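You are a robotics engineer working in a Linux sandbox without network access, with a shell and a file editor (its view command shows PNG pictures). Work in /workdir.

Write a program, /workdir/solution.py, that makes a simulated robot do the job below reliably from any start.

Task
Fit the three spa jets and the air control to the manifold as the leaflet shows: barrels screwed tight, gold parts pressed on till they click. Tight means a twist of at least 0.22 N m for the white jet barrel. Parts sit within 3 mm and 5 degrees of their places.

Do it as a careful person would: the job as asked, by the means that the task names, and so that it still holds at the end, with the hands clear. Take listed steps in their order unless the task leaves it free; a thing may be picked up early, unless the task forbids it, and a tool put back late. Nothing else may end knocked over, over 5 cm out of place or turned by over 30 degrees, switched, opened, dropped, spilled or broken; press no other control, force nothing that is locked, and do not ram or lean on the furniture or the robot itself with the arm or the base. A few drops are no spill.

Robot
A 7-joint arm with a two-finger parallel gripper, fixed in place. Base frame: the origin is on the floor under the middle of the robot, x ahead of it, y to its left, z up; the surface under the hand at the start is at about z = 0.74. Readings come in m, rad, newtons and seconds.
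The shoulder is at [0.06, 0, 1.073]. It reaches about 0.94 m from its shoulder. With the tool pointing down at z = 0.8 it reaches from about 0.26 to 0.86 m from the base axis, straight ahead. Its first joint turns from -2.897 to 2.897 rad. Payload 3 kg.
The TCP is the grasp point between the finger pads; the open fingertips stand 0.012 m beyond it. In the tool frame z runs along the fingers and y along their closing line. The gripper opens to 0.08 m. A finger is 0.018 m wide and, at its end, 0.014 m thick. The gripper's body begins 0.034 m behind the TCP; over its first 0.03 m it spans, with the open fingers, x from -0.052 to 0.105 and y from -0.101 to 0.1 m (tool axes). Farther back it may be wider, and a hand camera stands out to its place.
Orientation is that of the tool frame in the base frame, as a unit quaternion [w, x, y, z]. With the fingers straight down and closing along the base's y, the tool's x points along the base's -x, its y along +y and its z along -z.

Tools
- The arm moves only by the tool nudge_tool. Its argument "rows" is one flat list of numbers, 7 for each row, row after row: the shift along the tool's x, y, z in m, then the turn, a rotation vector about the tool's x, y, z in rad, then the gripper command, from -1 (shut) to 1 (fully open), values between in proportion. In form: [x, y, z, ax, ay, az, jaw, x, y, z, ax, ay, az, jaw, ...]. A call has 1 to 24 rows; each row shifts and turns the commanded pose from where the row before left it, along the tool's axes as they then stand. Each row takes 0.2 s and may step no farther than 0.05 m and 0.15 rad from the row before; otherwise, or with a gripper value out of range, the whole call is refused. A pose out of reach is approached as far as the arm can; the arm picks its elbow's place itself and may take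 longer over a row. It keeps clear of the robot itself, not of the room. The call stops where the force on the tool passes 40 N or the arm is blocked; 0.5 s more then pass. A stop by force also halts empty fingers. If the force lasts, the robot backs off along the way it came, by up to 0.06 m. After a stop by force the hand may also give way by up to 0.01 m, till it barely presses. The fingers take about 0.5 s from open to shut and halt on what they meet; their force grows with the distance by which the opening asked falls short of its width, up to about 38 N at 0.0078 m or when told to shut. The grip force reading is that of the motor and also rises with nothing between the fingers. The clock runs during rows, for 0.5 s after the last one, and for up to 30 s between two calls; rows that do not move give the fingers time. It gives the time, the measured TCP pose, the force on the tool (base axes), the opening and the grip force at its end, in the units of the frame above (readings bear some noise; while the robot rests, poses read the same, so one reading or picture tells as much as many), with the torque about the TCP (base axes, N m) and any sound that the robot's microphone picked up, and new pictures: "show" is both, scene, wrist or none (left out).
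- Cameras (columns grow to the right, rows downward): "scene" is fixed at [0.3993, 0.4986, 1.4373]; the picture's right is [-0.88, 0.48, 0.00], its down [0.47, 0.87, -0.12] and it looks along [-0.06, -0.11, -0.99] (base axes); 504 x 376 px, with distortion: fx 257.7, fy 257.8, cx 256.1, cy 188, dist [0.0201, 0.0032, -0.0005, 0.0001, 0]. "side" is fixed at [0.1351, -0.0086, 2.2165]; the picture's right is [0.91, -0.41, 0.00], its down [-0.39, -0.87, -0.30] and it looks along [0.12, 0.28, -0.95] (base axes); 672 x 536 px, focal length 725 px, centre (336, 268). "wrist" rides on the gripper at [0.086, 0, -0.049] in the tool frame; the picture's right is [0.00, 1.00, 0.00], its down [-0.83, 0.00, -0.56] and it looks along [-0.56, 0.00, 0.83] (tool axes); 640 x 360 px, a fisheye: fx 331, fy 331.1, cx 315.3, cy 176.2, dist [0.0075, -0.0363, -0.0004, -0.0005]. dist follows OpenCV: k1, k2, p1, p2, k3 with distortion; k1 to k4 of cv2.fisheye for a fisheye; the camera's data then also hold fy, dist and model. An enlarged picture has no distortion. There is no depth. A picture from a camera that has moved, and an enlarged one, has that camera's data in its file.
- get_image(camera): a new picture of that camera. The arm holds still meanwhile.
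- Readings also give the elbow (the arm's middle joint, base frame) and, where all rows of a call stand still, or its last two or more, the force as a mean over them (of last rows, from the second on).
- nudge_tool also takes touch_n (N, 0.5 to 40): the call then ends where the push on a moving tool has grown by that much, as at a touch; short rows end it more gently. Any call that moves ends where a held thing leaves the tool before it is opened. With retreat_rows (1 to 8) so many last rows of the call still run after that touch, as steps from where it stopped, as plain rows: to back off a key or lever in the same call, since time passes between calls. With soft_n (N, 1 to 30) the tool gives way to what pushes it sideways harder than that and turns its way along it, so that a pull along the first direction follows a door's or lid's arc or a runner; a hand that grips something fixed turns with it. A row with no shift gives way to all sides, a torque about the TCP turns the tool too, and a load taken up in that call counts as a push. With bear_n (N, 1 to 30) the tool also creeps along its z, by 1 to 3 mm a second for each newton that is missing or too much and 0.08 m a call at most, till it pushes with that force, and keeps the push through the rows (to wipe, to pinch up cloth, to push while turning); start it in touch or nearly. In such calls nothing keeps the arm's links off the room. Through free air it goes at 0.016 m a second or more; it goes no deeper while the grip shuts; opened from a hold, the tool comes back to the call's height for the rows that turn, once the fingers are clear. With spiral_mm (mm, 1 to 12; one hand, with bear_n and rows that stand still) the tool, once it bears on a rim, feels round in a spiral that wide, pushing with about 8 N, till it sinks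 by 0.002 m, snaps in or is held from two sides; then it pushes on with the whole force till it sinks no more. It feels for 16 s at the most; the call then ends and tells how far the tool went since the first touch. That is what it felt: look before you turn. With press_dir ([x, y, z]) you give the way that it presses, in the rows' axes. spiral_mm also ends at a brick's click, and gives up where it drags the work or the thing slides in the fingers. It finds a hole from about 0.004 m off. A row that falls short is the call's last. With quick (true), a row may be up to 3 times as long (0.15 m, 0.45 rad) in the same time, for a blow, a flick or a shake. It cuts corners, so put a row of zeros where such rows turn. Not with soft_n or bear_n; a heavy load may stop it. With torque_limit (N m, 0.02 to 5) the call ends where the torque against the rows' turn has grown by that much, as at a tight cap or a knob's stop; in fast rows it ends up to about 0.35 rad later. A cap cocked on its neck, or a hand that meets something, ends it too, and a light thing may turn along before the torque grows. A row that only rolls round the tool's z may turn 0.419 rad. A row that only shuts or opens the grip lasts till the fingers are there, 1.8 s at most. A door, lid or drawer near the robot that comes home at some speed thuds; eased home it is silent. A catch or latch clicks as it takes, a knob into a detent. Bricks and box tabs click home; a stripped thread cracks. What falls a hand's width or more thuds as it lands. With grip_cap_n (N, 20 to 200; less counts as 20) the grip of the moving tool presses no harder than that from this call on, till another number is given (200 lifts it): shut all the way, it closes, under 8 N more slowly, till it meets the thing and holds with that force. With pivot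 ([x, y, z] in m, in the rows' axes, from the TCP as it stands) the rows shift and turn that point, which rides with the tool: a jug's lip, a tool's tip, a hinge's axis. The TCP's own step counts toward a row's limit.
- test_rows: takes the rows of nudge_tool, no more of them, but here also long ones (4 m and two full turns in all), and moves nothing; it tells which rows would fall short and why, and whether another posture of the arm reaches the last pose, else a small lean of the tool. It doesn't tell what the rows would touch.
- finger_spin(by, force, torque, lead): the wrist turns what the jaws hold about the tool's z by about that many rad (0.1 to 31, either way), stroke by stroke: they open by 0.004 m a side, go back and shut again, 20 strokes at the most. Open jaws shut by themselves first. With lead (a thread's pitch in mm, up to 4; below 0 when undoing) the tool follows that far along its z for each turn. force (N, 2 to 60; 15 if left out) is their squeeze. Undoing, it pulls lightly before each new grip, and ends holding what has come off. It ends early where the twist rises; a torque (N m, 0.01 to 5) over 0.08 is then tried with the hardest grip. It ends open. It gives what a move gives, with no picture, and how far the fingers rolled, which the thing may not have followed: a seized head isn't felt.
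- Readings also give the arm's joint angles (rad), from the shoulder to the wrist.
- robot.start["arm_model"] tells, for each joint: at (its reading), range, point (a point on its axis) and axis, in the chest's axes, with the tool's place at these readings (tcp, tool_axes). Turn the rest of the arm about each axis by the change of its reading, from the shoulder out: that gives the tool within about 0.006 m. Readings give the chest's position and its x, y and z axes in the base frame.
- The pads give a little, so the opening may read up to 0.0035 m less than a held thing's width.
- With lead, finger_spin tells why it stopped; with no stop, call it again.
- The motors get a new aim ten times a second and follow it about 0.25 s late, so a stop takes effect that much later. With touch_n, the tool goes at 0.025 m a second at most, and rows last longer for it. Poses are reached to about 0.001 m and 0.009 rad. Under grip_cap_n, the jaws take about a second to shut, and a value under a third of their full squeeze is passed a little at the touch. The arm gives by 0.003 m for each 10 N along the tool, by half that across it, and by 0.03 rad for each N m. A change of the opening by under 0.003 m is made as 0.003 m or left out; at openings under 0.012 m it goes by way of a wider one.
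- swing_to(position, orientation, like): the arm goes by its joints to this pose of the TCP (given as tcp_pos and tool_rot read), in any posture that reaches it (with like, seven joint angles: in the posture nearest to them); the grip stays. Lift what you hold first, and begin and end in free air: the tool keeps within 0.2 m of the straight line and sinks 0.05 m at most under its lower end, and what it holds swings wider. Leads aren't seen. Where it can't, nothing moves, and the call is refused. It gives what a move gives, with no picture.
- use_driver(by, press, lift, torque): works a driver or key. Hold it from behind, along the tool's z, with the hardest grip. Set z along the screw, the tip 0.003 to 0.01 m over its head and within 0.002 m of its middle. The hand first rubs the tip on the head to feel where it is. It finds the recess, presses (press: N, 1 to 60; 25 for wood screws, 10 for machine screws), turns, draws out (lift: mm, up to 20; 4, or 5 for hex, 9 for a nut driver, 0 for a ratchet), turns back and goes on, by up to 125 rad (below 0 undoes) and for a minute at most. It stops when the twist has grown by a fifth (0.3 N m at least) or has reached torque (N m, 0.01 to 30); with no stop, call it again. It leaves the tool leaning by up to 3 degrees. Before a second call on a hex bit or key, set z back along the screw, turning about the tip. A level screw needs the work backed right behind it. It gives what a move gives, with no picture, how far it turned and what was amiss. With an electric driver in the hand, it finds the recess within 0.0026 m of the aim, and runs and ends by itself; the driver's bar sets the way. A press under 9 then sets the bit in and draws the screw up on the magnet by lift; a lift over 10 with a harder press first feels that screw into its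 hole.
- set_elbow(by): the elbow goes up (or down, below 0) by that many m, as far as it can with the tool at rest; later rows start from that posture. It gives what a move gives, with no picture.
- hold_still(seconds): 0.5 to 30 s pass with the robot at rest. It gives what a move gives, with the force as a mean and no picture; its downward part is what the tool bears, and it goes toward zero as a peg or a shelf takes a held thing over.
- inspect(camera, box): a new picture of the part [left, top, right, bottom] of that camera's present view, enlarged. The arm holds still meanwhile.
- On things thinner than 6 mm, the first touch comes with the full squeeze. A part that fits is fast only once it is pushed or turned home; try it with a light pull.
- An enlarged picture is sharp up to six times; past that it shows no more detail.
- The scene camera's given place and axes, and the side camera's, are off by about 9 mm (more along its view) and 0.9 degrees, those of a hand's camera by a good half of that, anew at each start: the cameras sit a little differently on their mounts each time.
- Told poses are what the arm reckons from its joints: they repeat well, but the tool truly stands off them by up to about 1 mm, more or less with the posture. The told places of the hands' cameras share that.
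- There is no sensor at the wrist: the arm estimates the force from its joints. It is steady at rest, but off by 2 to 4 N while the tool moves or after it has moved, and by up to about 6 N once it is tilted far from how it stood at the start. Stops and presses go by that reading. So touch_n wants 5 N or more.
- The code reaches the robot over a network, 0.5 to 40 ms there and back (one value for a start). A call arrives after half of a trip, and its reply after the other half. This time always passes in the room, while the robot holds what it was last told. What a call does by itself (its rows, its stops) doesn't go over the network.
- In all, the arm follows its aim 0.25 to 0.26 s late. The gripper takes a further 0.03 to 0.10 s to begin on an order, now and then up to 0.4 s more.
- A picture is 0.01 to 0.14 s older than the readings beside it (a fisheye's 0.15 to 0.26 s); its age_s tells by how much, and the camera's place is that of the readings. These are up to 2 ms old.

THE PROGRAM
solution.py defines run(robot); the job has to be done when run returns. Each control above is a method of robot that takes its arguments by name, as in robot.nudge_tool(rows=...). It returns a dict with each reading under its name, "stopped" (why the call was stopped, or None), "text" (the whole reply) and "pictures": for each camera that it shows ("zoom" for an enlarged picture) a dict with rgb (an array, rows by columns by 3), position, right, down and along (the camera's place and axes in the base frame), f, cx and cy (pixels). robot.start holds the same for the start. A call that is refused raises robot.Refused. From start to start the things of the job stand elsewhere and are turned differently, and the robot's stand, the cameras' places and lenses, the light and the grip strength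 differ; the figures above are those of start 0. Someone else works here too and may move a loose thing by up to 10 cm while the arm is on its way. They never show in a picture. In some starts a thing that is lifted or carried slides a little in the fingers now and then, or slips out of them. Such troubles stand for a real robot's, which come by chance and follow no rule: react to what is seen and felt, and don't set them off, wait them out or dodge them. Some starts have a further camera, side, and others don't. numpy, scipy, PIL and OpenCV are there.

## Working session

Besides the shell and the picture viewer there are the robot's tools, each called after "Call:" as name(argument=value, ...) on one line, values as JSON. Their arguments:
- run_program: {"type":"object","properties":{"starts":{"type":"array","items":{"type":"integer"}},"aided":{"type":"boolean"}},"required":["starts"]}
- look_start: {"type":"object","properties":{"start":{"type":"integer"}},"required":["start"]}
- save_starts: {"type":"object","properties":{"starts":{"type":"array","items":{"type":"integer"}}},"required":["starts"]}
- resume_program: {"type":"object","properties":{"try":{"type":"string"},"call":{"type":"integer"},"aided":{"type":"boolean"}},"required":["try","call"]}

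Start 0 reads:
time: 0.0
tcp_pos: [0.182, 0.4518, 1.0681]
tool_rot: [0.0, 0.001, 1.0, 0.0]
force: [0.0, 0.0, 0.0]
ft_torque: [0.0, 0.0, 0.0]
grip_width: 0.08
gripper_force: 0.1
joint angles: [1.297, -0.232, 0.009, 2.337, 0.002, 1.038, 1.307]
elbow: [0.0611, 0.0072, 1.4001]
chest position: [0.0001, -0.0001, 1.0729]
chest axes: [[1.0, 0.0, 0.0], [0.0, 1.0, 0.0], [0.0, 0.0, 1.0]]
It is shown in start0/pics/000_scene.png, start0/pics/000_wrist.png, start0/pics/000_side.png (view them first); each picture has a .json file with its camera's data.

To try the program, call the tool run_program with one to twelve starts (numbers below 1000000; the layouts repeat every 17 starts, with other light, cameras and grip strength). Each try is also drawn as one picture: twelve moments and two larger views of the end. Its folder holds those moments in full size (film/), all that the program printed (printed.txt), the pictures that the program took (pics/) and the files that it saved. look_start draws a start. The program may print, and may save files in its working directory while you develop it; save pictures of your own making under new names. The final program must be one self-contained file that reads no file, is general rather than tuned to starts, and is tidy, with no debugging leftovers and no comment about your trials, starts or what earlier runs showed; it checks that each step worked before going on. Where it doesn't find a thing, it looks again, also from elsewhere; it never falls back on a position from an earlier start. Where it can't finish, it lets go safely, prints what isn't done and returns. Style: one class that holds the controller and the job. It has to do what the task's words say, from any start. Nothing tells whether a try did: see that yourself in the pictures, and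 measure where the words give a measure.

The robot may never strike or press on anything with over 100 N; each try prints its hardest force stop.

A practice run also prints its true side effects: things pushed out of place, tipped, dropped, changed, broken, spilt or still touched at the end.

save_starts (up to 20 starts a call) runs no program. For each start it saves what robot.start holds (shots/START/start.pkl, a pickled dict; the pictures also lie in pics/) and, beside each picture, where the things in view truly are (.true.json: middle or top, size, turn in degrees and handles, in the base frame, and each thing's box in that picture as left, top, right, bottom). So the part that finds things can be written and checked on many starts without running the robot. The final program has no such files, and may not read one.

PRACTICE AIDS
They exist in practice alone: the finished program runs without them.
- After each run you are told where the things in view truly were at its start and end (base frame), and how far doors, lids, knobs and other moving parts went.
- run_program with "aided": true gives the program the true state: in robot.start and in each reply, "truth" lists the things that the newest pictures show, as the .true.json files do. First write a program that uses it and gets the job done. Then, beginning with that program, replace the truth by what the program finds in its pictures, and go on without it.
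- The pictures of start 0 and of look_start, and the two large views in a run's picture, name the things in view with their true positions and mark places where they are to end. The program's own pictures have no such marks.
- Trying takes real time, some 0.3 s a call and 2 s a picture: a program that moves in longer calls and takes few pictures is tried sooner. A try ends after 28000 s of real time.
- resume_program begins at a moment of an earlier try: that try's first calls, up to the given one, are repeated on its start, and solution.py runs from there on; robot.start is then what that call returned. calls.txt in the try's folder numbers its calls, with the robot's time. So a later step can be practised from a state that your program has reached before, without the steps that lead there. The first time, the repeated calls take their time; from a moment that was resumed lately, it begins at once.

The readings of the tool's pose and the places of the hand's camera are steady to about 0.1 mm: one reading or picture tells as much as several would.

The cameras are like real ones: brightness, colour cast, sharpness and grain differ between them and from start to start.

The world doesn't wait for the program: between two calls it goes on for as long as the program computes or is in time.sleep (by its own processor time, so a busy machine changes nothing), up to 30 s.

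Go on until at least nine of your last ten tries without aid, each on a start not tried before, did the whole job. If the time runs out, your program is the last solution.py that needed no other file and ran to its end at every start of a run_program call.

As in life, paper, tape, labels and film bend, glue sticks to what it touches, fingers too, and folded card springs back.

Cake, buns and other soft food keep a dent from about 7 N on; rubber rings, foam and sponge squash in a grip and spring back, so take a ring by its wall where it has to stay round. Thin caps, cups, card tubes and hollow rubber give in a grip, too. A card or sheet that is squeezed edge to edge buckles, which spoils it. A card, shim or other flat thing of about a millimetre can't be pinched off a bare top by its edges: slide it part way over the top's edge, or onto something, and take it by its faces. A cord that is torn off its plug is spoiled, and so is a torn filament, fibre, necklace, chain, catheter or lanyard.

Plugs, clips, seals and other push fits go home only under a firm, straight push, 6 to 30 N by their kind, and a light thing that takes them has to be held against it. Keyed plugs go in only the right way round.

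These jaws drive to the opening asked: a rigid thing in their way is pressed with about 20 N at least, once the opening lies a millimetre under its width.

```bash
cd /workdir; ls -laR . | head -50; cat start0/pics/*.json; nproc; free -g; python3 -c "import cv2, scipy, numpy; print(cv2.__version__, scipy.__version__, numpy.__version__)"
```

```text
.:
total 16
drwxr-xr-x  4 agent agent 4096 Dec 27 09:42 .
drwxr-xr-x 22 root  root  4096 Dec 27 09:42 ..
drwxr-xr-x  2 agent agent 4096 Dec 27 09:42 pics
drwxr-xr-x  3 agent agent 4096 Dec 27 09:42 start0

./pics:
total 8
drwxr-xr-x 2 agent agent 4096 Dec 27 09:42 .
drwxr-xr-x 4 agent agent 4096 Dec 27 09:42 ..

./start0:
total 12
drwxr-xr-x 3 agent agent 4096 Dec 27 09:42 .
drwxr-xr-x 4 agent agent 4096 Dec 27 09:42 ..
drwxr-xr-x 2 agent agent 4096 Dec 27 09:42 pics

./start0/pics:
total 1188
drwxr-xr-x 2 agent agent   4096 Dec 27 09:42 .
drwxr-xr-x 3 agent agent   4096 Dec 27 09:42 ..
-rw-r--r-- 1 agent agent    275 Jan  1  1970 000_scene.json
-rw-r--r-- 1 agent agent 298651 Jan  1  1970 000_scene.png
-rw-r--r-- 1 agent agent    198 Jan  1  1970 000_side.json
-rw-r--r-- 1 agent agent 581971 Jan  1  1970 000_side.png
-rw-r--r-- 1 agent agent    275 Jan  1  1970 000_wrist.json
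-rw-r--r-- 1 agent agent 309414 Jan  1  1970 000_wrist.png
{"position": [0.3993, 0.4986, 1.4373], "right": [-0.8782, 0.4783, 0.0], "down": [0.4746, 0.8713, -0.125], "along": [-0.0598, -0.1098, -0.9922], "f": 257.7, "cx": 256.1, "cy": 188.0, "fy": 257.8, "dist": [0.0201, 0.0032, -0.0005, 0.0001, 0], "model": "radial", "age_s": 0.065}{"position": [0.1351, -0.0086, 2.2165], "right": [0.9128, -0.4084, 0.0], "down": [-0.3892, -0.8699, -0.3029], "along": [0.1237, 0.2765, -0.953], "f": 725.4, "cx": 336.0, "cy": 268.0, "age_s": 0.095}{"position": [0.0952, 0.4515, 1.1159], "right": [0.0022, 1.0, -0.0002], "down": [0.8276, -0.0017, 0.5612], "along": [0.5612, -0.0013, -0.8276], "f": 331.0, "cx": 315.3, "cy": 176.2, "fy": 331.1, "dist": [0.0075, -0.0363, -0.0004, -0.0005], "model": "fisheye", "age_s": 0.173}2
               total        used        free      shared  buff/cache   available
Mem:               3           0           3           0           0           3
Swap:              0           0           0
4.12.0 1.16.1 2.3.5
```

View /workdir/start0/pics/000_scene.png

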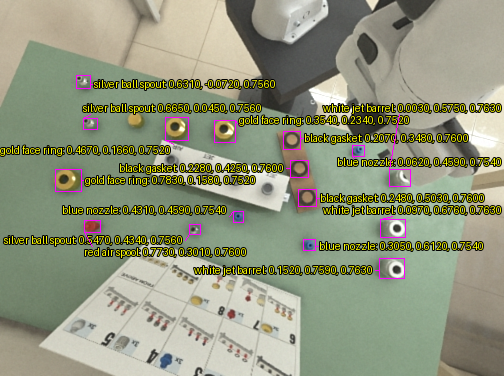

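View /workdir/start0/pics/000_wrist.png

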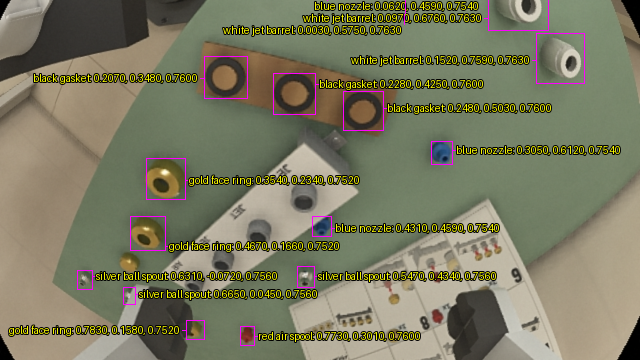

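View /workdir/start0/pics/000_side.png

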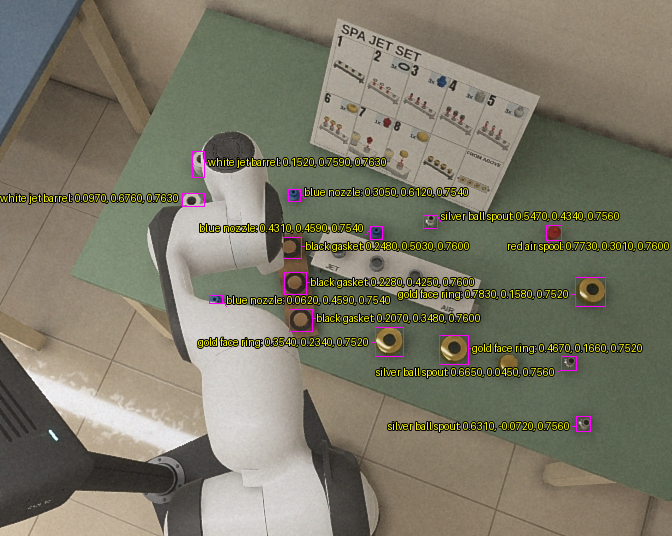

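Call:
save_starts(starts=[0,1,2,3,4,5,6,7,8,9,10,11,12,13,14,15,16])

```text
shots/0: start.pkl, pics/000_scene.true.json, pics/000_wrist.true.json, pics/000_side.true.json
shots/1: start.pkl, pics/000_scene.true.json, pics/000_wrist.true.json, pics/000_side.true.json
shots/2: start.pkl, pics/000_scene.true.json, pics/000_wrist.true.json, pics/000_side.true.json
shots/3: start.pkl, pics/000_scene.true.json, pics/000_wrist.true.json, pics/000_side.true.json
shots/4: start.pkl, pics/000_scene.true.json, pics/000_wrist.true.json, pics/000_side.true.json
shots/5: start.pkl, pics/000_scene.true.json, pics/000_wrist.true.json, pics/000_side.true.json
shots/6: start.pkl, pics/000_scene.true.json, pics/000_wrist.true.json, pics/000_side.true.json
shots/7: start.pkl, pics/000_scene.true.json, pics/000_wrist.true.json, pics/000_side.true.json
shots/8: start.pkl, pics/000_scene.true.json, pics/000_wrist.true.json, pics/000_side.true.json
shots/9: start.pkl, pics/000_scene.true.json, pics/000_wrist.true.json, pics/000_side.true.json
shots/10: start.pkl, pics/000_scene.true.json, pics/000_wrist.true.json, pics/000_side.true.json
shots/11: start.pkl, pics/000_scene.true.json, pics/000_wrist.true.json, pics/000_side.true.json
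shots/12: start.pkl, pics/000_scene.true.json, pics/000_wrist.true.json, pics/000_side.true.json
shots/13: start.pkl, pics/000_scene.true.json, pics/000_wrist.true.json, pics/000_side.true.json
shots/14: start.pkl, pics/000_scene.true.json, pics/000_wrist.true.json, pics/000_side.true.json
shots/15: start.pkl, pics/000_scene.true.json, pics/000_wrist.true.json, pics/000_side.true.json
shots/16: start.pkl, pics/000_scene.true.json, pics/000_wrist.true.json, pics/000_side.true.json
```

```bash
cd /workdir; ls -R shots | head -40; cat shots/0/pics/*scene.true.json
```

```text
shots:
0
1
10
11
12
13
14
15
16
2
3
4
5
6
7
8
9

shots/0:
pics
start.pkl

shots/0/pics:
000_scene.json
000_scene.png
000_scene.true.json
000_side.json
000_side.png
000_side.true.json
000_wrist.json
000_wrist.png
000_wrist.true.json

shots/1:
pics
start.pkl

shots/1/pics:
000_scene.json
{"time_s": 0.0, "things": [{"name": "black gasket", "centre": [0.207, 0.348, 0.76], "size": [0.046, 0.046, 0.004], "yaw": -15.0, "tilt": 0, "foot_top_z": [0.758, 0.762], "box": [283, 131, 300, 149]}, {"name": "blue nozzle", "centre": [0.062, 0.459, 0.754], "size": [0.027, 0.027, 0.029], "yaw": -35.0, "tilt": 0, "foot_top_z": [0.74, 0.769], "box": [352, 145, 364, 156]}, {"name": "silver ball spout", "centre": [0.665, 0.045, 0.756], "size": [0.028, 0.028, 0.033], "yaw": -129.0, "tilt": 0, "foot_top_z": [0.74, 0.773], "box": [83, 118, 97, 129]}, {"name": "black gasket", "centre": [0.228, 0.425, 0.76], "size": [0.046, 0.046, 0.004], "yaw": -15.0, "tilt": 0, "foot_top_z": [0.758, 0.762], "box": [290, 160, 308, 177]}, {"name": "blue nozzle", "centre": [0.431, 0.459, 0.754], "size": [0.027, 0.027, 0.029], "yaw": -23.0, "tilt": 0, "foot_top_z": [0.74, 0.769], "box": [233, 211, 243, 222]}, {"name": "silver ball spout", "centre":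 [0.631, -0.072, 0.756], "size": [0.028, 0.028, 0.033], "yaw": -118.0, "tilt": 0, "foot_top_z": [0.74, 0.773], "box": [76, 75, 90, 88]}, {"name": "black gasket", "centre": [0.248, 0.503, 0.76], "size": [0.046, 0.046, 0.004], "yaw": -15.0, "tilt": 0, "foot_top_z": [0.758, 0.762], "box": [298, 189, 316, 206]}, {"name": "blue nozzle", "centre": [0.305, 0.612, 0.754], "size": [0.027, 0.027, 0.029], "yaw": 34.0, "tilt": 0, "foot_top_z": [0.74, 0.769], "box": [303, 239, 315, 250]}, {"name": "silver ball spout", "centre": [0.547, 0.434, 0.756], "size": [0.028, 0.028, 0.033], "yaw": -144.0, "tilt": 0, "foot_top_z": [0.74, 0.773], "box": [189, 224, 200, 234]}, {"name": "red air spool", "centre": [0.773, 0.301, 0.76], "size": [0.028, 0.028, 0.04], "yaw": 47.0, "tilt": 0, "foot_top_z": [0.74, 0.78], "box": [84, 220, 100, 232]}, {"name": "white jet barrel", "centre": [0.097, 0.676, 0.763], "size": [0.045, 0.045, 0.046], "yaw": -88.0, "tilt": 0, "foot_top_z": [0.74, 0.786], "box": [380, 219, 405, 237]}, {"name": "gold face ring", "centre": [0.354, 0.234, 0.752], "size": [0.057, 0.057, 0.025], "yaw": 128.0, "tilt": 0, "foot_top_z": [0.74, 0.765], "box": [214, 120, 235, 142]}, {"name": "white jet barrel", "centre": [0.003, 0.575, 0.763], "size": [0.045, 0.045, 0.046], "yaw": -66.0, "tilt": 0, "foot_top_z": [0.74, 0.786], "box": [389, 169, 410, 186]}, {"name": "gold face ring", "centre": [0.467, 0.166, 0.752], "size": [0.057, 0.057, 0.025], "yaw": -51.0, "tilt": 0, "foot_top_z": [0.74, 0.765], "box": [165, 117, 188, 140]}, {"name": "white jet barrel", "centre": [0.152, 0.759, 0.763], "size": [0.045, 0.045, 0.046], "yaw": -80.0, "tilt": 0, "foot_top_z": [0.74, 0.786], "box": [379, 258, 404, 278]}, {"name": "gold face ring", "centre": [0.783, 0.158, 0.752], "size": [0.057, 0.057, 0.025],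 "yaw": 145.0, "tilt": 0, "foot_top_z": [0.74, 0.765], "box": [55, 169, 81, 191]}]}
```

```bash
cd /workdir; python3 -c "
import pickle
s=pickle.load(open('shots/0/start.pkl','rb'))
for k,v in s.items():
    if k=='pictures':
        for c,p in v.items(): print(c,{a:(b if a!='rgb' else b.shape) for a,b in p.items()})
    else: print(k,v)
"
python3 -c "
from PIL import Image
import glob
for cam,w,h in (('scene',504,376),('side',672,536),('wrist',640,360)):
    ims=[Image.open(f'shots/{i}/pics/000_{cam}.png') for i in range(17)]
    for k in range(0,17,6):
        M=Image.new('RGB',(w*3,h*2))
        for j,im in enumerate(ims[k:k+6]): M.paste(im,((j%3)*w,(j//3)*h))
        M.save(f'pics/m_{cam}_{k}.png')
"
```

```text
stopped None
text time: 0.0
tcp_pos: [0.182, 0.4518, 1.0681]
tool_rot: [0.0, 0.001, 1.0, 0.0]
force: [0.0, 0.0, 0.0]
ft_torque: [0.0, 0.0, 0.0]
grip_width: 0.08
gripper_force: 0.1
joint angles: [1.297, -0.232, 0.009, 2.337, 0.002, 1.038, 1.307]
elbow: [0.0611, 0.0072, 1.4001]
chest position: [0.0001, -0.0001, 1.0729]
chest axes: [[1.0, 0.0, 0.0], [0.0, 1.0, 0.0], [0.0, 0.0, 1.0]]
time 0.0
tcp_pos [0.182, 0.4518, 1.0681]
tool_rot [0.0, 0.001, 1.0, 0.0]
force [0.0, 0.0, 0.0]
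ft_torque [0.0, 0.0, 0.0]
grip_width 0.08
gripper_force 0.1
joint angles [1.297, -0.232, 0.009, 2.337, 0.002, 1.038, 1.307]
elbow [0.0611, 0.0072, 1.4001]
chest position [0.0001, -0.0001, 1.0729]
chest axes [[1.0, 0.0, 0.0], [0.0, 1.0, 0.0], [0.0, 0.0, 1.0]]
scene {'position': array([0.3993, 0.4986, 1.4373]), 'right': array([-0.8782,  0.4783,  0.    ]), 'down': array([ 0.4746,  0.8713, -0.125 ]), 'along': array([-0.0598, -0.1098, -0.9922]), 'f': 257.7, 'cx': 256.1, 'cy': 188.0, 'fy': 257.8, 'dist': array([ 0.0201,  0.0032, -0.0005,  0.0001,  0.    ]), 'model': 'radial', 'age_s': 0.065, 'rgb': (376, 504, 3)}
wrist {'position': array([0.0952, 0.4515, 1.1159]), 'right': array([ 2.2e-03,  1.0e+00, -2.0e-04]), 'down': array([ 0.8276, -0.0017,  0.5612]), 'along': array([ 0.5612, -0.0013, -0.8276]), 'f': 331.0, 'cx': 315.3, 'cy': 176.2, 'fy': 331.1, 'dist': array([ 0.0075, -0.0363, -0.0004, -0.0005]), 'model': 'fisheye', 'age_s': 0.173, 'rgb': (360, 640, 3)}
side {'position': array([ 0.1351, -0.0086,  2.2165]), 'right': array([ 0.9128, -0.4084,  0.    ]), 'down': array([-0.3892, -0.8699, -0.3029]), 'along': array([ 0.1237,  0.2765, -0.953 ]), 'f': 725.4, 'cx': 336.0, 'cy': 268.0, 'age_s': 0.095, 'rgb': (536, 672, 3)}
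arm_model {'at': [1.29748, -0.23213, 0.0089, 2.33682, 0.00262, 1.0376, 1.30673], 'range': [[-2.86234, 2.86234], [-1.72788, 1.72788], [-2.86234, 2.86234], [0.10472, 3.03687], [-2.86234, 2.86234], [-0.57596, 3.12414], [-3.64774, 2.07694]], 'point': [[0.06, 0.0, 0.0], [0.06, 0.0, 0.0], [0.0404, -0.07, 0.3075], [0.0613, 0.0075, 0.3265], [0.159, 0.367, 0.2022], [0.159, 0.367, 0.2022], [0.1821, 0.4519, 0.0951]], 'axis': [[0.0, 0.0, 1.0], [-0.9629, 0.2699, 0.0], [-0.0621, -0.2216, 0.9732], [-0.9652, 0.2615, -0.002], [0.2261, 0.8307, -0.5088], [-0.9649, 0.2628, 0.0002], [-0.0003, -0.0006, -1.0]], 'slides': [False, False, False, False, False, False, False], 'tcp': [0.1821, 0.4518, -0.0049], 'tool_axes': [[-1.0, 0.0019, 0.0003], [0.0019, 1.0, -0.0006], [-0.0003, -0.0006, -1.0]]}
```

View /workdir/pics/m_scene_0.png

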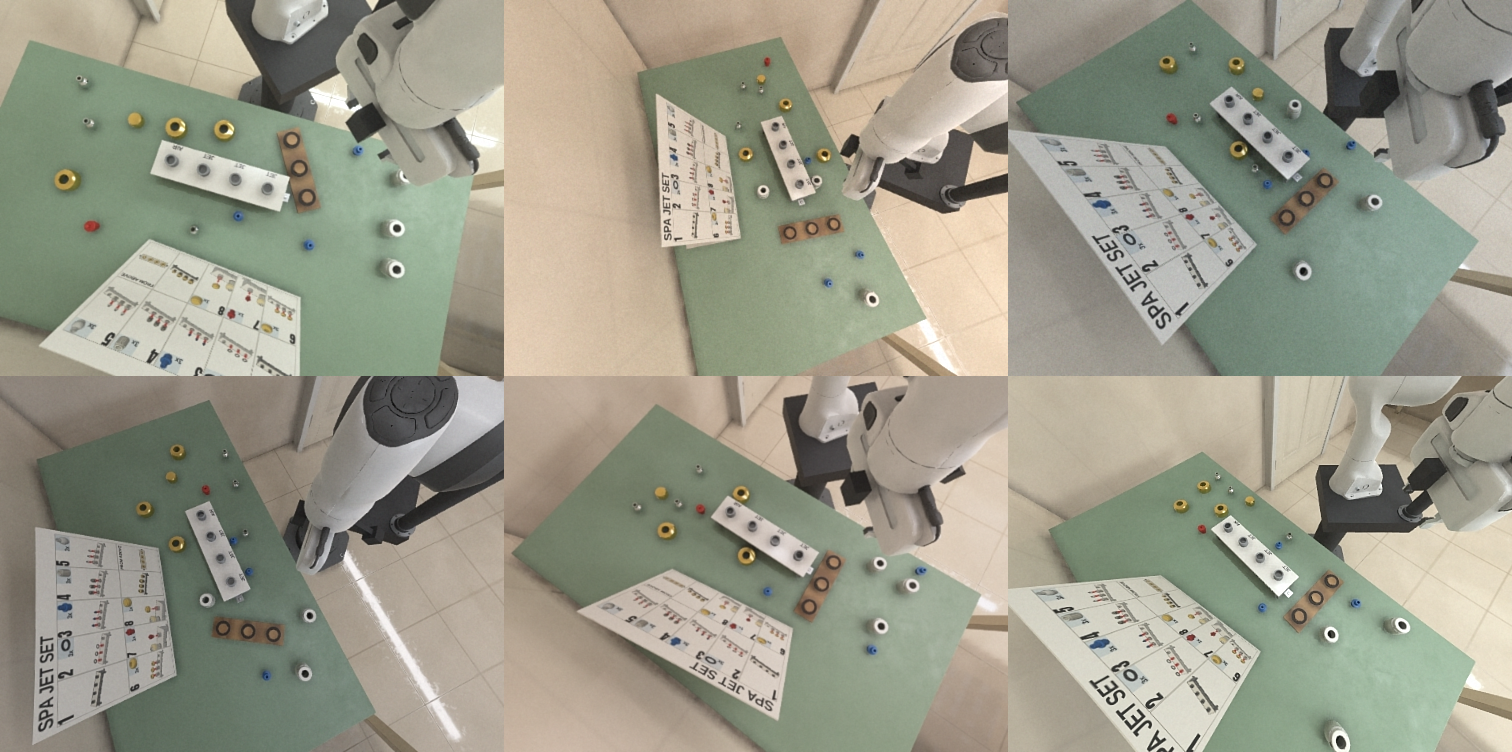

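View /workdir/pics/m_scene_6.png

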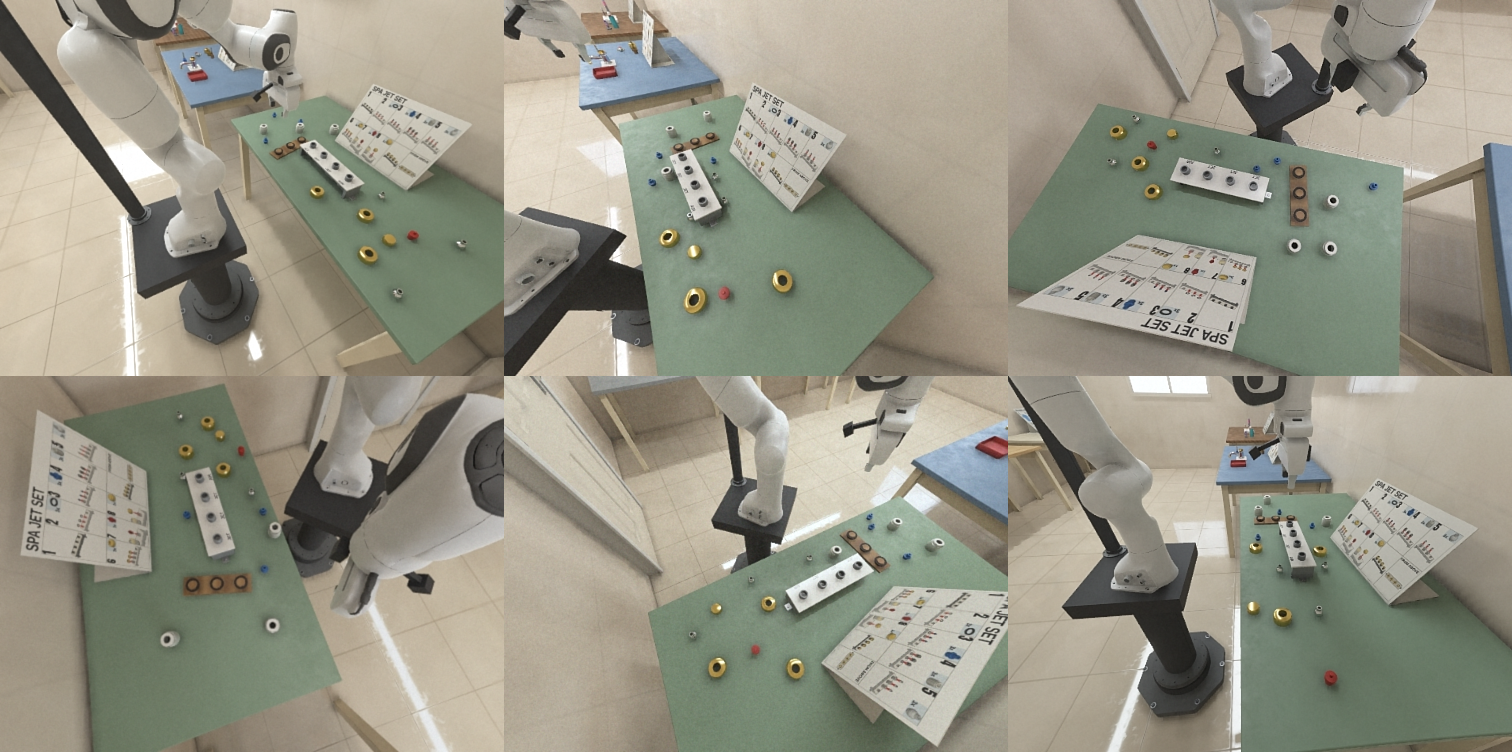

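View /workdir/pics/m_scene_12.png

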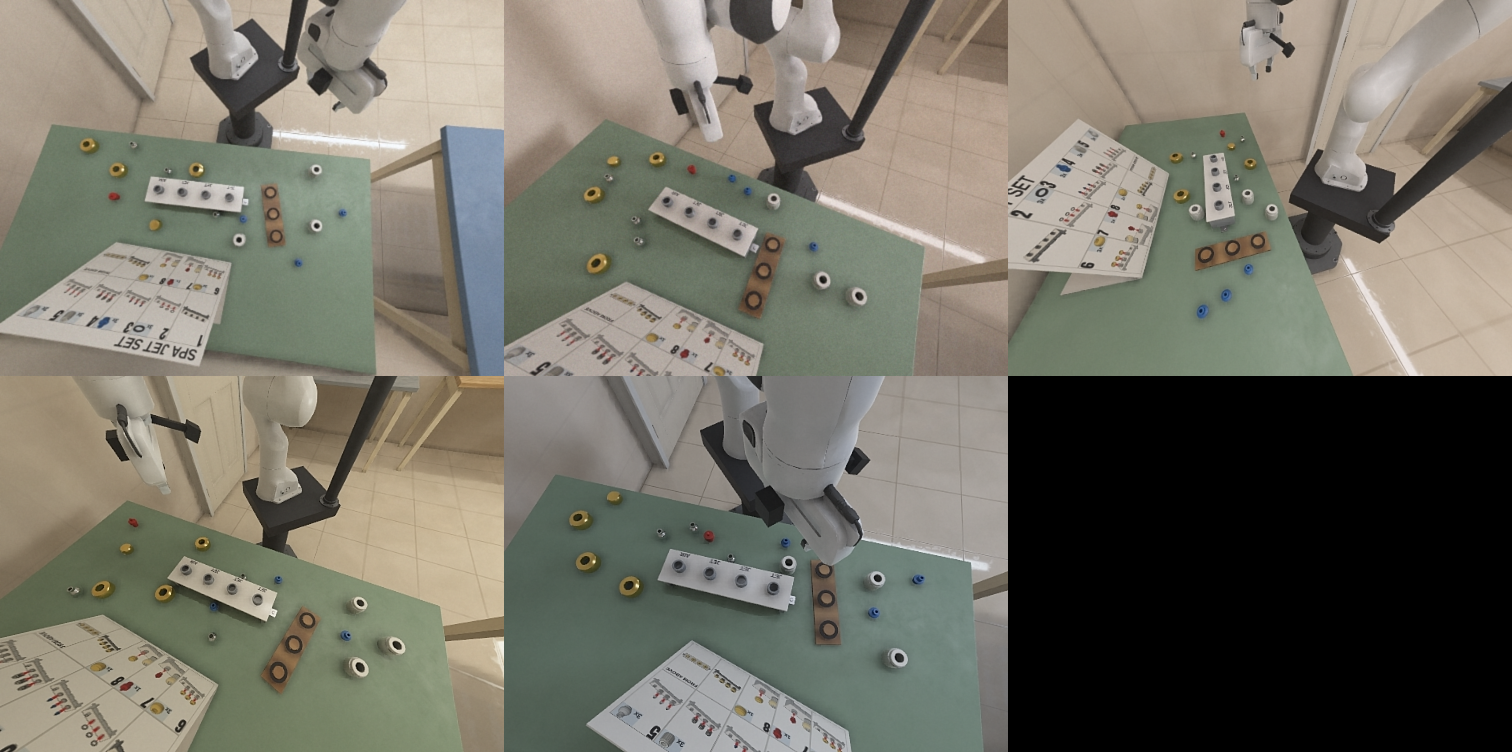

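```bash
cd /workdir; python3 -c "
import json,glob,pickle,numpy as np
for i in range(17):
    s=pickle.load(open(f'shots/{i}/start.pkl','rb'))
    d={}
    for f in glob.glob(f'shots/{i}/pics/*.true.json'):
        for t in json.load(open(f))['things']:
            d[(t['name'],tuple(t['centre']))]=t
    print(i,s['tcp_pos'],s['tool_rot'],s['joint angles'],s['chest position'],list(s['pictures']), s['pictures']['scene']['position'])
    print('   ', '; '.join(f'{k[0].split()[-1]} {k[1][0]:.2f},{k[1][1]:.2f},{k[1][2]:.3f}' for k in sorted(d)))
"

```

```text
0 [0.182, 0.4518, 1.0681] [0.0, 0.001, 1.0, 0.0] [1.297, -0.232, 0.009, 2.337, 0.002, 1.038, 1.307] [0.0001, -0.0001, 1.0729] ['scene', 'wrist', 'side'] [0.3993 0.4986 1.4373]
    gasket 0.21,0.35,0.760; gasket 0.23,0.42,0.760; gasket 0.25,0.50,0.760; nozzle 0.06,0.46,0.754; nozzle 0.30,0.61,0.754; nozzle 0.43,0.46,0.754; ring 0.35,0.23,0.752; ring 0.47,0.17,0.752; ring 0.78,0.16,0.752; spool 0.77,0.30,0.760; spout 0.55,0.43,0.756; spout 0.63,-0.07,0.756; spout 0.67,0.04,0.756; barrel 0.00,0.57,0.763; barrel 0.10,0.68,0.763; barrel 0.15,0.76,0.763
1 [0.2793, 0.3808, 1.0177] [0.0, 0.0, 1.0, 0.0] [1.033, -0.257, 0.014, 2.499, 0.003, 0.899, 1.045] [0.0001, 0.0001, 1.0731] ['scene', 'wrist', 'side'] [0.4016 0.6467 1.4378]
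    gasket 0.20,0.47,0.760; gasket 0.26,0.52,0.760; gasket 0.33,0.56,0.760; nozzle 0.08,0.52,0.754; nozzle 0.15,0.65,0.754; nozzle 0.38,0.27,0.754; ring 0.33,0.22,0.752; ring 0.56,0.07,0.752; ring 0.61,0.36,0.752; spool 0.74,-0.11,0.760; spout 0.69,0.05,0.756; spout 0.70,0.25,0.756; spout 0.77,0.06,0.756; barrel 0.03,0.64,0.763; barrel 0.32,0.35,0.763; barrel 0.48,0.47,0.763
2 [0.222, 0.4819, 1.0294] [0.0, 0.0, 1.0, 0.0] [1.223, -0.068, 0.024, 2.264, 0.002, 0.946, 1.244] [-0.0001, -0.0002, 1.0731] ['scene', 'wrist', 'side'] [0.4001 0.6469 1.2776]
    gasket 0.22,0.49,0.760; gasket 0.28,0.54,0.760; gasket 0.33,0.60,0.760; nozzle 0.13,0.37,0.754; nozzle 0.27,0.40,0.754; nozzle 0.39,0.50,0.754; ring 0.48,0.39,0.752; ring 0.51,0.07,0.752; ring 0.75,0.07,0.752; spool 0.70,0.29,0.760; spout 0.43,0.45,0.756; spout 0.62,0.28,0.756; spout 0.67,0.00,0.756; barrel 0.09,0.55,0.763; barrel 0.29,0.73,0.763; barrel 0.31,0.25,0.763
3 [0.1703, 0.4447, 1.0287] [0.0, 0.0, 1.0, 0.0] [1.316, -0.215, 0.012, 2.428, 0.003, 0.929, 1.325] [-0.0001, -0.0, 1.0731] ['scene', 'wrist', 'side'] [0.221  0.6471 1.4376]
    gasket 0.16,0.68,0.760; gasket 0.23,0.70,0.760; gasket 0.31,0.72,0.760; nozzle 0.14,0.80,0.754; nozzle 0.30,0.52,0.754; nozzle 0.39,0.43,0.754; ring 0.57,0.51,0.752; ring 0.73,0.16,0.752; ring 0.74,0.43,0.752; spool 0.56,0.28,0.760; spout 0.36,0.39,0.756; spout 0.46,0.22,0.756; spout 0.55,0.11,0.756; barrel 0.04,0.75,0.763; barrel 0.07,0.59,0.763; barrel 0.39,0.66,0.763
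4 [0.1991, 0.5084, 1.0912] [-0.001, 0.001, 1.0, -0.001] [1.29, -0.075, 0.014, 2.105, 0.002, 1.114, 1.304] [0.0001, 0.0, 1.0731] ['scene', 'wrist', 'side'] [0.3995 0.6472 1.4375]
    gasket 0.15,0.54,0.760; gasket 0.20,0.60,0.760; gasket 0.26,0.66,0.760; nozzle -0.11,0.61,0.754; nozzle 0.11,0.81,0.754; nozzle 0.37,0.59,0.754; ring 0.39,0.25,0.752; ring 0.41,0.47,0.752; ring 0.66,0.33,0.752; spool 0.54,0.28,0.760; spout 0.52,0.13,0.756; spout 0.61,0.24,0.756; spout 0.74,0.23,0.756; barrel -0.05,0.65,0.763; barrel 0.02,0.57,0.763; barrel 0.08,0.75,0.763
5 [0.0968, 0.3888, 1.0163] [0.0, 0.0, 1.0, -0.001] [1.299, -0.415, 0.178, 2.644, 0.091, 0.911, 1.405] [0.0002, -0.0002, 1.073] ['scene', 'wrist', 'side'] [0.4001 0.6448 1.2784]
    gasket 0.19,0.47,0.760; gasket 0.25,0.53,0.760; gasket 0.30,0.58,0.760; nozzle 0.12,0.54,0.754; nozzle 0.36,0.33,0.754; nozzle 0.42,0.56,0.754; ring 0.60,0.17,0.752; ring 0.69,0.03,0.752; ring 0.77,0.15,0.752; spool 0.66,0.27,0.760; spout 0.32,0.29,0.756; spout 0.57,0.06,0.756; spout 0.64,-0.03,0.756; barrel 0.03,0.60,0.763; barrel 0.23,0.63,0.763; barrel 0.24,0.84,0.763
6 [0.4485, 0.1855, 1.0379] [0.0, 0.0, 1.0, 0.0] [0.422, -0.312, 0.023, 2.499, 0.009, 0.955, 0.438] [0.0001, -0.0, 1.073] ['scene', 'wrist', 'side'] [ 0.0536 -0.4922  1.4405]
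    gasket 0.51,0.27,0.760; gasket 0.59,0.28,0.760; gasket 0.67,0.30,0.760; nozzle 0.50,0.38,0.754; nozzle 0.67,0.60,0.754; nozzle 0.77,0.46,0.754; ring 0.51,-0.34,0.752; ring 0.53,-0.04,0.752; ring 0.62,-0.22,0.752; spool 0.70,-0.35,0.760; spout 0.50,-0.47,0.756; spout 0.74,-0.17,0.756; spout 0.81,-0.44,0.756; barrel 0.53,0.47,0.763; barrel 0.72,0.39,0.763; barrel 0.88,0.29,0.763
7 [0.5495, 0.0744, 1.0909] [0.0, 0.0, 1.0, 0.0] [0.148, -0.171, 0.002, 2.213, 0.0, 1.1, 0.152] [-0.0, -0.0, 1.073] ['scene', 'wrist', 'side'] [ 0.0575 -0.6481  1.2798]
    gasket 0.57,-0.13,0.760; gasket 0.64,-0.18,0.760; gasket 0.69,-0.23,0.760; nozzle 0.36,-0.14,0.754; nozzle 0.51,-0.07,0.754; nozzle 0.54,-0.32,0.754; ring 0.05,-0.49,0.752; ring 0.15,-0.70,0.752; ring 0.18,-0.33,0.752; spool 0.08,-0.56,0.760; spout 0.26,-0.36,0.756; spout 0.35,-0.45,0.756; spout 0.45,-0.37,0.756; barrel 0.41,-0.18,0.763; barrel 0.67,-0.04,0.763; barrel 0.85,-0.15,0.763
8 [0.0835, 0.4541, 1.0897] [0.0, 0.0, 1.0, 0.0] [1.152, -0.312, 0.342, 2.339, 0.117, 1.101, 1.426] [-0.0002, -0.0001, 1.0731] ['scene', 'wrist', 'side'] [0.3979 0.6467 1.4378]
    gasket 0.16,0.46,0.760; gasket 0.20,0.53,0.760; gasket 0.24,0.60,0.760; nozzle -0.04,0.65,0.754; nozzle 0.20,0.38,0.754; nozzle 0.28,0.36,0.754; ring 0.66,0.24,0.752; ring 0.66,0.11,0.752; ring 0.69,-0.07,0.752; spool 0.59,0.06,0.760; spout 0.38,0.22,0.756; spout 0.60,-0.09,0.756; spout 0.74,0.05,0.756; barrel 0.12,0.61,0.763; barrel 0.23,0.73,0.763; barrel 0.32,0.67,0.763
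9 [-0.0553, 0.4766, 1.0324] [0.0, 0.0, 1.0, 0.0] [0.613, -0.314, 1.148, 2.309, 0.344, 0.993, 1.55] [-0.0003, -0.0, 1.0731] ['scene', 'wrist', 'side'] [0.0518 0.6466 1.4378]
    gasket 0.17,0.56,0.760; gasket 0.24,0.60,0.760; gasket 0.31,0.64,0.760; nozzle 0.12,0.48,0.754; nozzle 0.22,0.28,0.754; nozzle 0.47,0.42,0.754; ring 0.45,0.19,0.752; ring 0.62,0.01,0.752; ring 0.62,0.18,0.752; spool 0.42,0.08,0.760; spout 0.30,0.23,0.756; spout 0.57,0.29,0.756; spout 0.74,0.04,0.756; barrel 0.02,0.64,0.763; barrel 0.15,0.34,0.763; barrel 0.28,0.81,0.763
10 [0.3779, 0.0046, 1.0691] [0.0, 0.0, 1.0, 0.0] [0.188, -0.754, -0.161, 2.744, -0.12, 1.148, 0.12] [0.0, -0.0001, 1.073] ['scene', 'wrist', 'side'] [ 0.2182 -0.6443  1.4387]
    gasket 0.46,-0.04,0.760; gasket 0.52,-0.09,0.760; gasket 0.58,-0.15,0.760; nozzle 0.54,0.10,0.754; nozzle 0.54,0.04,0.754; nozzle 0.69,-0.09,0.754; ring 0.09,-0.70,0.752; ring 0.19,-0.45,0.752; ring 0.33,-0.63,0.752; spool 0.19,-0.61,0.760; spout -0.03,-0.63,0.756; spout 0.10,-0.38,0.756; spout 0.30,-0.21,0.756; barrel 0.40,-0.16,0.763; barrel 0.64,0.07,0.763; barrel 0.79,-0.00,0.763
11 [0.5233, -0.0239, 1.0938] [0.001, -0.001, 1.0, 0.001] [-0.031, -0.269, -0.019, 2.307, -0.005, 1.101, -0.049] [0.0002, -0.0, 1.0729] ['scene', 'wrist', 'side'] [ 0.401  -0.6402  1.2819]
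    gasket 0.47,0.39,0.760; gasket 0.55,0.39,0.760; gasket 0.63,0.39,0.760; nozzle 0.45,0.21,0.754; nozzle 0.59,0.47,0.754; nozzle 0.73,0.30,0.754; ring 0.43,0.13,0.752; ring 0.49,-0.24,0.752; ring 0.70,0.09,0.752; spool 0.58,-0.43,0.760; spout 0.52,-0.02,0.756; spout 0.61,-0.23,0.756; spout 0.69,-0.02,0.756; barrel 0.47,0.47,0.763; barrel 0.53,0.62,0.763; barrel 0.81,0.32,0.763
12 [0.0633, 0.4976, 1.0469] [0.0, 0.0, 1.0, 0.0] [1.169, -0.131, 0.386, 2.274, 0.059, 0.99, 1.52] [0.0001, 0.0001, 1.073] ['scene', 'wrist', 'side'] [0.3983 0.6478 1.4375]
    gasket 0.27,0.58,0.760; gasket 0.32,0.65,0.760; gasket 0.36,0.71,0.760; nozzle 0.11,0.80,0.754; nozzle 0.35,0.83,0.754; nozzle 0.41,0.59,0.754; ring 0.44,0.33,0.752; ring 0.67,0.14,0.752; ring 0.71,-0.01,0.752; spool 0.73,0.23,0.760; spout 0.48,0.52,0.756; spout 0.53,0.27,0.756; spout 0.57,0.10,0.756; barrel 0.09,0.62,0.763; barrel 0.23,0.77,0.763; barrel 0.47,0.64,0.763
13 [0.3895, 0.2453, 1.0689] [-0.001, 0.0, 1.0, -0.001] [0.634, -0.412, 0.007, 2.505, 0.003, 1.051, 0.639] [-0.0001, -0.0, 1.0732] ['scene', 'wrist', 'side'] [0.398  0.6445 1.4387]
    gasket 0.31,0.49,0.760; gasket 0.36,0.55,0.760; gasket 0.42,0.61,0.760; nozzle 0.20,0.53,0.754; nozzle 0.33,0.28,0.754; nozzle 0.36,0.21,0.754; ring 0.60,0.04,0.752; ring 0.81,0.36,0.752; ring 0.83,0.11,0.752; spool 0.49,0.13,0.760; spout 0.69,0.34,0.756; spout 0.70,0.26,0.756; spout 0.77,0.07,0.756; barrel 0.15,0.69,0.763; barrel 0.22,0.63,0.763; barrel 0.26,0.35,0.763
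14 [0.397, 0.0448, 1.0875] [0.0, 0.0, 1.0, 0.0] [0.166, -0.675, -0.03, 2.655, -0.021, 1.164, 0.15] [0.0, -0.0001, 1.0731] ['scene', 'wrist', 'side'] [0.0542 0.6429 1.2802]
    gasket 0.17,0.46,0.760; gasket 0.23,0.52,0.760; gasket 0.28,0.57,0.760; nozzle 0.15,0.54,0.754; nozzle 0.17,0.62,0.754; nozzle 0.20,0.68,0.754; ring 0.40,0.16,0.752; ring 0.52,0.45,0.752; ring 0.72,0.30,0.752; spool 0.66,0.03,0.760; spout 0.39,0.27,0.756; spout 0.54,0.02,0.756; spout 0.66,0.25,0.756; barrel 0.18,0.34,0.763; barrel 0.29,0.33,0.763; barrel 0.41,0.48,0.763
15 [0.4553, 0.2311, 1.0507] [0.0, 0.001, 1.0, 0.0] [0.513, -0.244, 0.014, 2.396, 0.005, 0.99, 0.527] [-0.0001, 0.0, 1.073] ['scene', 'wrist', 'side'] [0.3976 0.6441 1.2789]
    gasket 0.21,0.61,0.760; gasket 0.28,0.65,0.760; gasket 0.35,0.69,0.760; nozzle 0.13,0.68,0.754; nozzle 0.23,0.45,0.754; nozzle 0.46,0.46,0.754; ring 0.44,0.20,0.752; ring 0.60,0.35,0.752; ring 0.79,0.26,0.752; spool 0.69,-0.01,0.760; spout 0.34,0.40,0.756; spout 0.49,0.54,0.756; spout 0.87,0.24,0.756; barrel 0.04,0.75,0.763; barrel 0.05,0.62,0.763; barrel 0.16,0.75,0.763
16 [0.2356, 0.4887, 1.0897] [0.0, 0.0, 1.0, 0.0] [1.211, -0.099, 0.014, 2.136, 0.002, 1.105, 1.225] [0.0001, 0.0001, 1.0732] ['scene', 'wrist', 'side'] [0.3976 0.646  1.4381]
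    gasket 0.11,0.53,0.760; gasket 0.15,0.59,0.760; gasket 0.19,0.66,0.760; nozzle -0.10,0.68,0.754; nozzle 0.06,0.69,0.754; nozzle 0.15,0.40,0.754; ring 0.58,0.29,0.752; ring 0.63,0.02,0.752; ring 0.65,0.16,0.752; spool 0.33,0.27,0.760; spout 0.31,0.36,0.756; spout 0.35,0.22,0.756; spout 0.44,0.19,0.756; barrel 0.01,0.62,0.763; barrel 0.10,0.80,0.763; barrel 0.18,0.46,0.763
```

```bash
cd /workdir; cat > solution.py <<'E'
import numpy as np
def run(robot):
    print([m for m in dir(robot) if not m.startswith('_')])
    print(robot.start.get('truth'))
    r=robot.inspect(camera='side', box=[305,10,545,220])
    print(r['text'])
    for box in ([310,25,430,115],[400,55,545,160],[305,85,420,185],[400,120,520,220],[300,215,490,335]):
        r=robot.inspect(camera='side', box=box)
    print({k:(v if k!='rgb' else v.shape) for k,v in r['pictures']['zoom'].items()})
E
```

```text
(no output)
```

Call:
run_program(starts=[0], aided=true)

```text
start 0: the program ran to its end; ended at 0 s after 6 calls; force stops 0; side effects: none; picture: runs/002_start0/film.png
truly, at the start (base frame, m): black gasket middle [0.207, 0.348, 0.76], turned -15.0 degrees; blue nozzle middle [0.062, 0.459, 0.754], turned -35.0 degrees; silver ball spout middle [0.665, 0.045, 0.756], turned -129.0 degrees; black gasket middle [0.228, 0.425, 0.76], turned -15.0 degrees; blue nozzle middle [0.431, 0.459, 0.754], turned -23.0 degrees; silver ball spout middle [0.631, -0.072, 0.756], turned -118.0 degrees; black gasket middle [0.248, 0.503, 0.76], turned -15.0 degrees; blue nozzle middle [0.305, 0.612, 0.754], turned 34.0 degrees; silver ball spout middle [0.547, 0.434, 0.756], turned -144.0 degrees; red air spool middle [0.773, 0.301, 0.76], turned 47.0 degrees; white jet barrel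 middle [0.097, 0.676, 0.763], turned -88.0 degrees; gold face ring middle [0.354, 0.234, 0.752], turned 128.0 degrees; white jet barrel middle [0.003, 0.575, 0.763], turned -66.0 degrees; gold face ring middle [0.467, 0.166, 0.752], turned -51.0 degrees; white jet barrel middle [0.152, 0.759, 0.763], turned -80.0 degrees; gold face ring middle [0.783, 0.158, 0.752], turned 145.0 degrees
truly, at the end (base frame, m): black gasket middle [0.207, 0.348, 0.76], turned -15.0 degrees; blue nozzle middle [0.062, 0.459, 0.754], turned -35.0 degrees; silver ball spout middle [0.665, 0.045, 0.756], turned -129.0 degrees; black gasket middle [0.228, 0.425, 0.76], turned -15.0 degrees; blue nozzle middle [0.431, 0.459, 0.754], turned -23.0 degrees; silver ball spout middle [0.631, -0.072, 0.756], turned -118.0 degrees; black gasket middle [0.248, 0.503, 0.76], turned -15.0 degrees; blue nozzle middle [0.305, 0.612, 0.754], turned 34.0 degrees; silver ball spout middle [0.547, 0.434, 0.756], turned -144.0 degrees; red air spool middle [0.773, 0.301, 0.76], turned 47.0 degrees; white jet barrel middle [0.097, 0.676, 0.763], turned -88.0 degrees; gold face ring middle [0.354, 0.234, 0.752], turned 128.0 degrees; white jet barrel middle [0.003, 0.575, 0.763], turned -66.0 degrees; gold face ring middle [0.467, 0.166, 0.752], turned -51.0 degrees; white jet barrel middle [0.152, 0.759, 0.763], turned -80.0 degrees; gold face ring middle [0.783, 0.158, 0.752], turned 145.0 degrees
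]}, {'name': 'blue nozzle', 'centre': [0.062, 0.459, 0.754], 'size': [0.027, 0.027, 0.029], 'yaw': -35.0, 'tilt': 0, 'foot_top_z': [0.74, 0.769]}, {'name': 'silver ball spout', 'centre': [0.665, 0.045, 0.756], 'size': [0.028, 0.028, 0.033], 'yaw': -129.0, 'tilt': 0, 'foot_top_z': [0.74, 0.773]}, {'name': 'black gasket', 'centre': [0.228, 0.425, 0.76], 'size': [0.046, 0.046, 0.004], 'yaw': -15.0, 'tilt': 0, 'foot_top_z': [0.758, 0.762]}, {'name': 'blue nozzle', 'centre': [0.431, 0.459, 0.754], 'size': [0.027, 0.027, 0.029], 'yaw': -23.0, 'tilt': 0, 'foot_top_z': [0.74, 0.769]}, {'name': 'silver ball spout', 'centre': [0.631, -0.072, 0.756], 'size': [0.028, 0.028, 0.033], 'yaw': -118.0, 'tilt': 0, 'foot_top_z': [0.74, 0.773]}, {'name': 'black gasket', 'centre': [0.248, 0.503, 0.76], 'size': [0.046, 0.046, 0.004], 'yaw': -15.0, 'tilt': 0, 'foot_top_z': [0.758, 0.762]}, {'name': 'blue nozzle', 'centre': [0.305, 0.612, 0.754], 'size': [0.027, 0.027, 0.029], 'yaw': 34.0, 'tilt': 0, 'foot_top_z': [0.74, 0.769]}, {'name': 'silver ball spout', 'centre': [0.547, 0.434, 0.756], 'size': [0.028, 0.028, 0.033], 'yaw': -144.0, 'tilt': 0, 'foot_top_z': [0.74, 0.773]}, {'name': 'red air spool', 'centre': [0.773, 0.301, 0.76], 'size': [0.028, 0.028, 0.04], 'yaw': 47.0, 'tilt': 0, 'foot_top_z': [0.74, 0.78]}, {'name': 'white jet barrel', 'centre': [0.097, 0.676, 0.763], 'size': [0.045, 0.045, 0.046], 'yaw': -88.0, 'tilt': 0, 'foot_top_z': [0.74, 0.786]}, {'name': 'gold face ring', 'centre': [0.354, 0.234, 0.752], 'size': [0.057, 0.057, 0.025], 'yaw': 128.0, 'tilt': 0, 'foot_top_z': [0.74, 0.765]}, {'name': 'white jet barrel', 'centre': [0.003, 0.575, 0.763], 'size': [0.045, 0.045, 0.046], 'yaw': -66.0, 'tilt': 0, 'foot_top_z': [0.74, 0.786]}, {'name': 'gold face ring', 'centre': [0.467, 0.166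, 0.752], 'size': [0.057, 0.057, 0.025], 'yaw': -51.0, 'tilt': 0, 'foot_top_z': [0.74, 0.765]}, {'name': 'white jet barrel', 'centre': [0.152, 0.759, 0.763], 'size': [0.045, 0.045, 0.046], 'yaw': -80.0, 'tilt': 0, 'foot_top_z': [0.74, 0.786]}, {'name': 'gold face ring', 'centre': [0.783, 0.158, 0.752], 'size': [0.057, 0.057, 0.025], 'yaw': 145.0, 'tilt': 0, 'foot_top_z': [0.74, 0.765]}]
2.55 times; it has an f, cx and cy of its own
{'position': array([ 0.1351, -0.0086,  2.2165]), 'right': array([ 0.9128, -0.4084,  0.    ]), 'down': array([-0.3892, -0.8699, -0.3029]), 'along': array([ 0.1237,  0.2765, -0.953 ]), 'f': 2565.5, 'cx': 127.3, 'cy': 243.2, 'age_s': 0.058, 'rgb': (536, 672, 3)}
```

```bash
cd /workdir; ls -R runs; cat runs/002_start0/calls.txt; head -c 1200 runs/002_start0/printed.txt
```

```text
runs:
002_start0

runs/002_start0:
calls.txt
film
film.png
pics
printed.txt
solution.py

runs/002_start0/film:
00_0s.png
01_0s.png
02_0s.png
03_0s.png
04_0s.png
05_0s.png
06_0s.png
07_0s.png
08_0s.png
09_0s.png
10_0s.png
11_0s.png

runs/002_start0/pics:
000_scene.json
000_scene.png
000_side.json
000_side.png
000_wrist.json
000_wrist.png
001_zoom.json
001_zoom.png
002_zoom.json
002_zoom.png
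003_zoom.json
003_zoom.png
004_zoom.json
004_zoom.png
005_zoom.json
005_zoom.png
006_zoom.json
006_zoom.png
1 0.1 s inspect
2 0.1 s inspect
3 0.1 s inspect
4 0.2 s inspect
5 0.2 s inspect
6 0.2 s inspect
['Refused', 'start']
[{'name': 'black gasket', 'centre': [0.207, 0.348, 0.76], 'size': [0.046, 0.046, 0.004], 'yaw': -15.0, 'tilt': 0, 'foot_top_z': [0.758, 0.762]}, {'name': 'blue nozzle', 'centre': [0.062, 0.459, 0.754], 'size': [0.027, 0.027, 0.029], 'yaw': -35.0, 'tilt': 0, 'foot_top_z': [0.74, 0.769]}, {'name': 'silver ball spout', 'centre': [0.665, 0.045, 0.756], 'size': [0.028, 0.028, 0.033], 'yaw': -129.0, 'tilt': 0, 'foot_top_z': [0.74, 0.773]}, {'name': 'black gasket', 'centre': [0.228, 0.425, 0.76], 'size': [0.046, 0.046, 0.004], 'yaw': -15.0, 'tilt': 0, 'foot_top_z': [0.758, 0.762]}, {'name': 'blue nozzle', 'centre': [0.431, 0.459, 0.754], 'size': [0.027, 0.027, 0.029], 'yaw': -23.0, 'tilt': 0, 'foot_top_z': [0.74, 0.769]}, {'name': 'silver ball spout', 'centre': [0.631, -0.072, 0.756], 'size': [0.028, 0.028, 0.033], 'yaw': -118.0, 'tilt': 0, 'foot_top_z': [0.74, 0.773]}, {'name': 'black gasket', 'centre': [0.248, 0.503, 0.76], 'size': [0.046, 0.046, 0.004], 'yaw': -15.0, 'tilt': 0, 'foot_top_z': [0.758, 0.762]}, {'name': 'blue nozzle', 'centre': [0.305, 0.612, 0.754], 'size': [0.027, 0.027, 0.029], 'yaw': 34.0, 'tilt': 0, 'foot_top_z': [0.74, 0.769]}, {'name': 'silver 
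```

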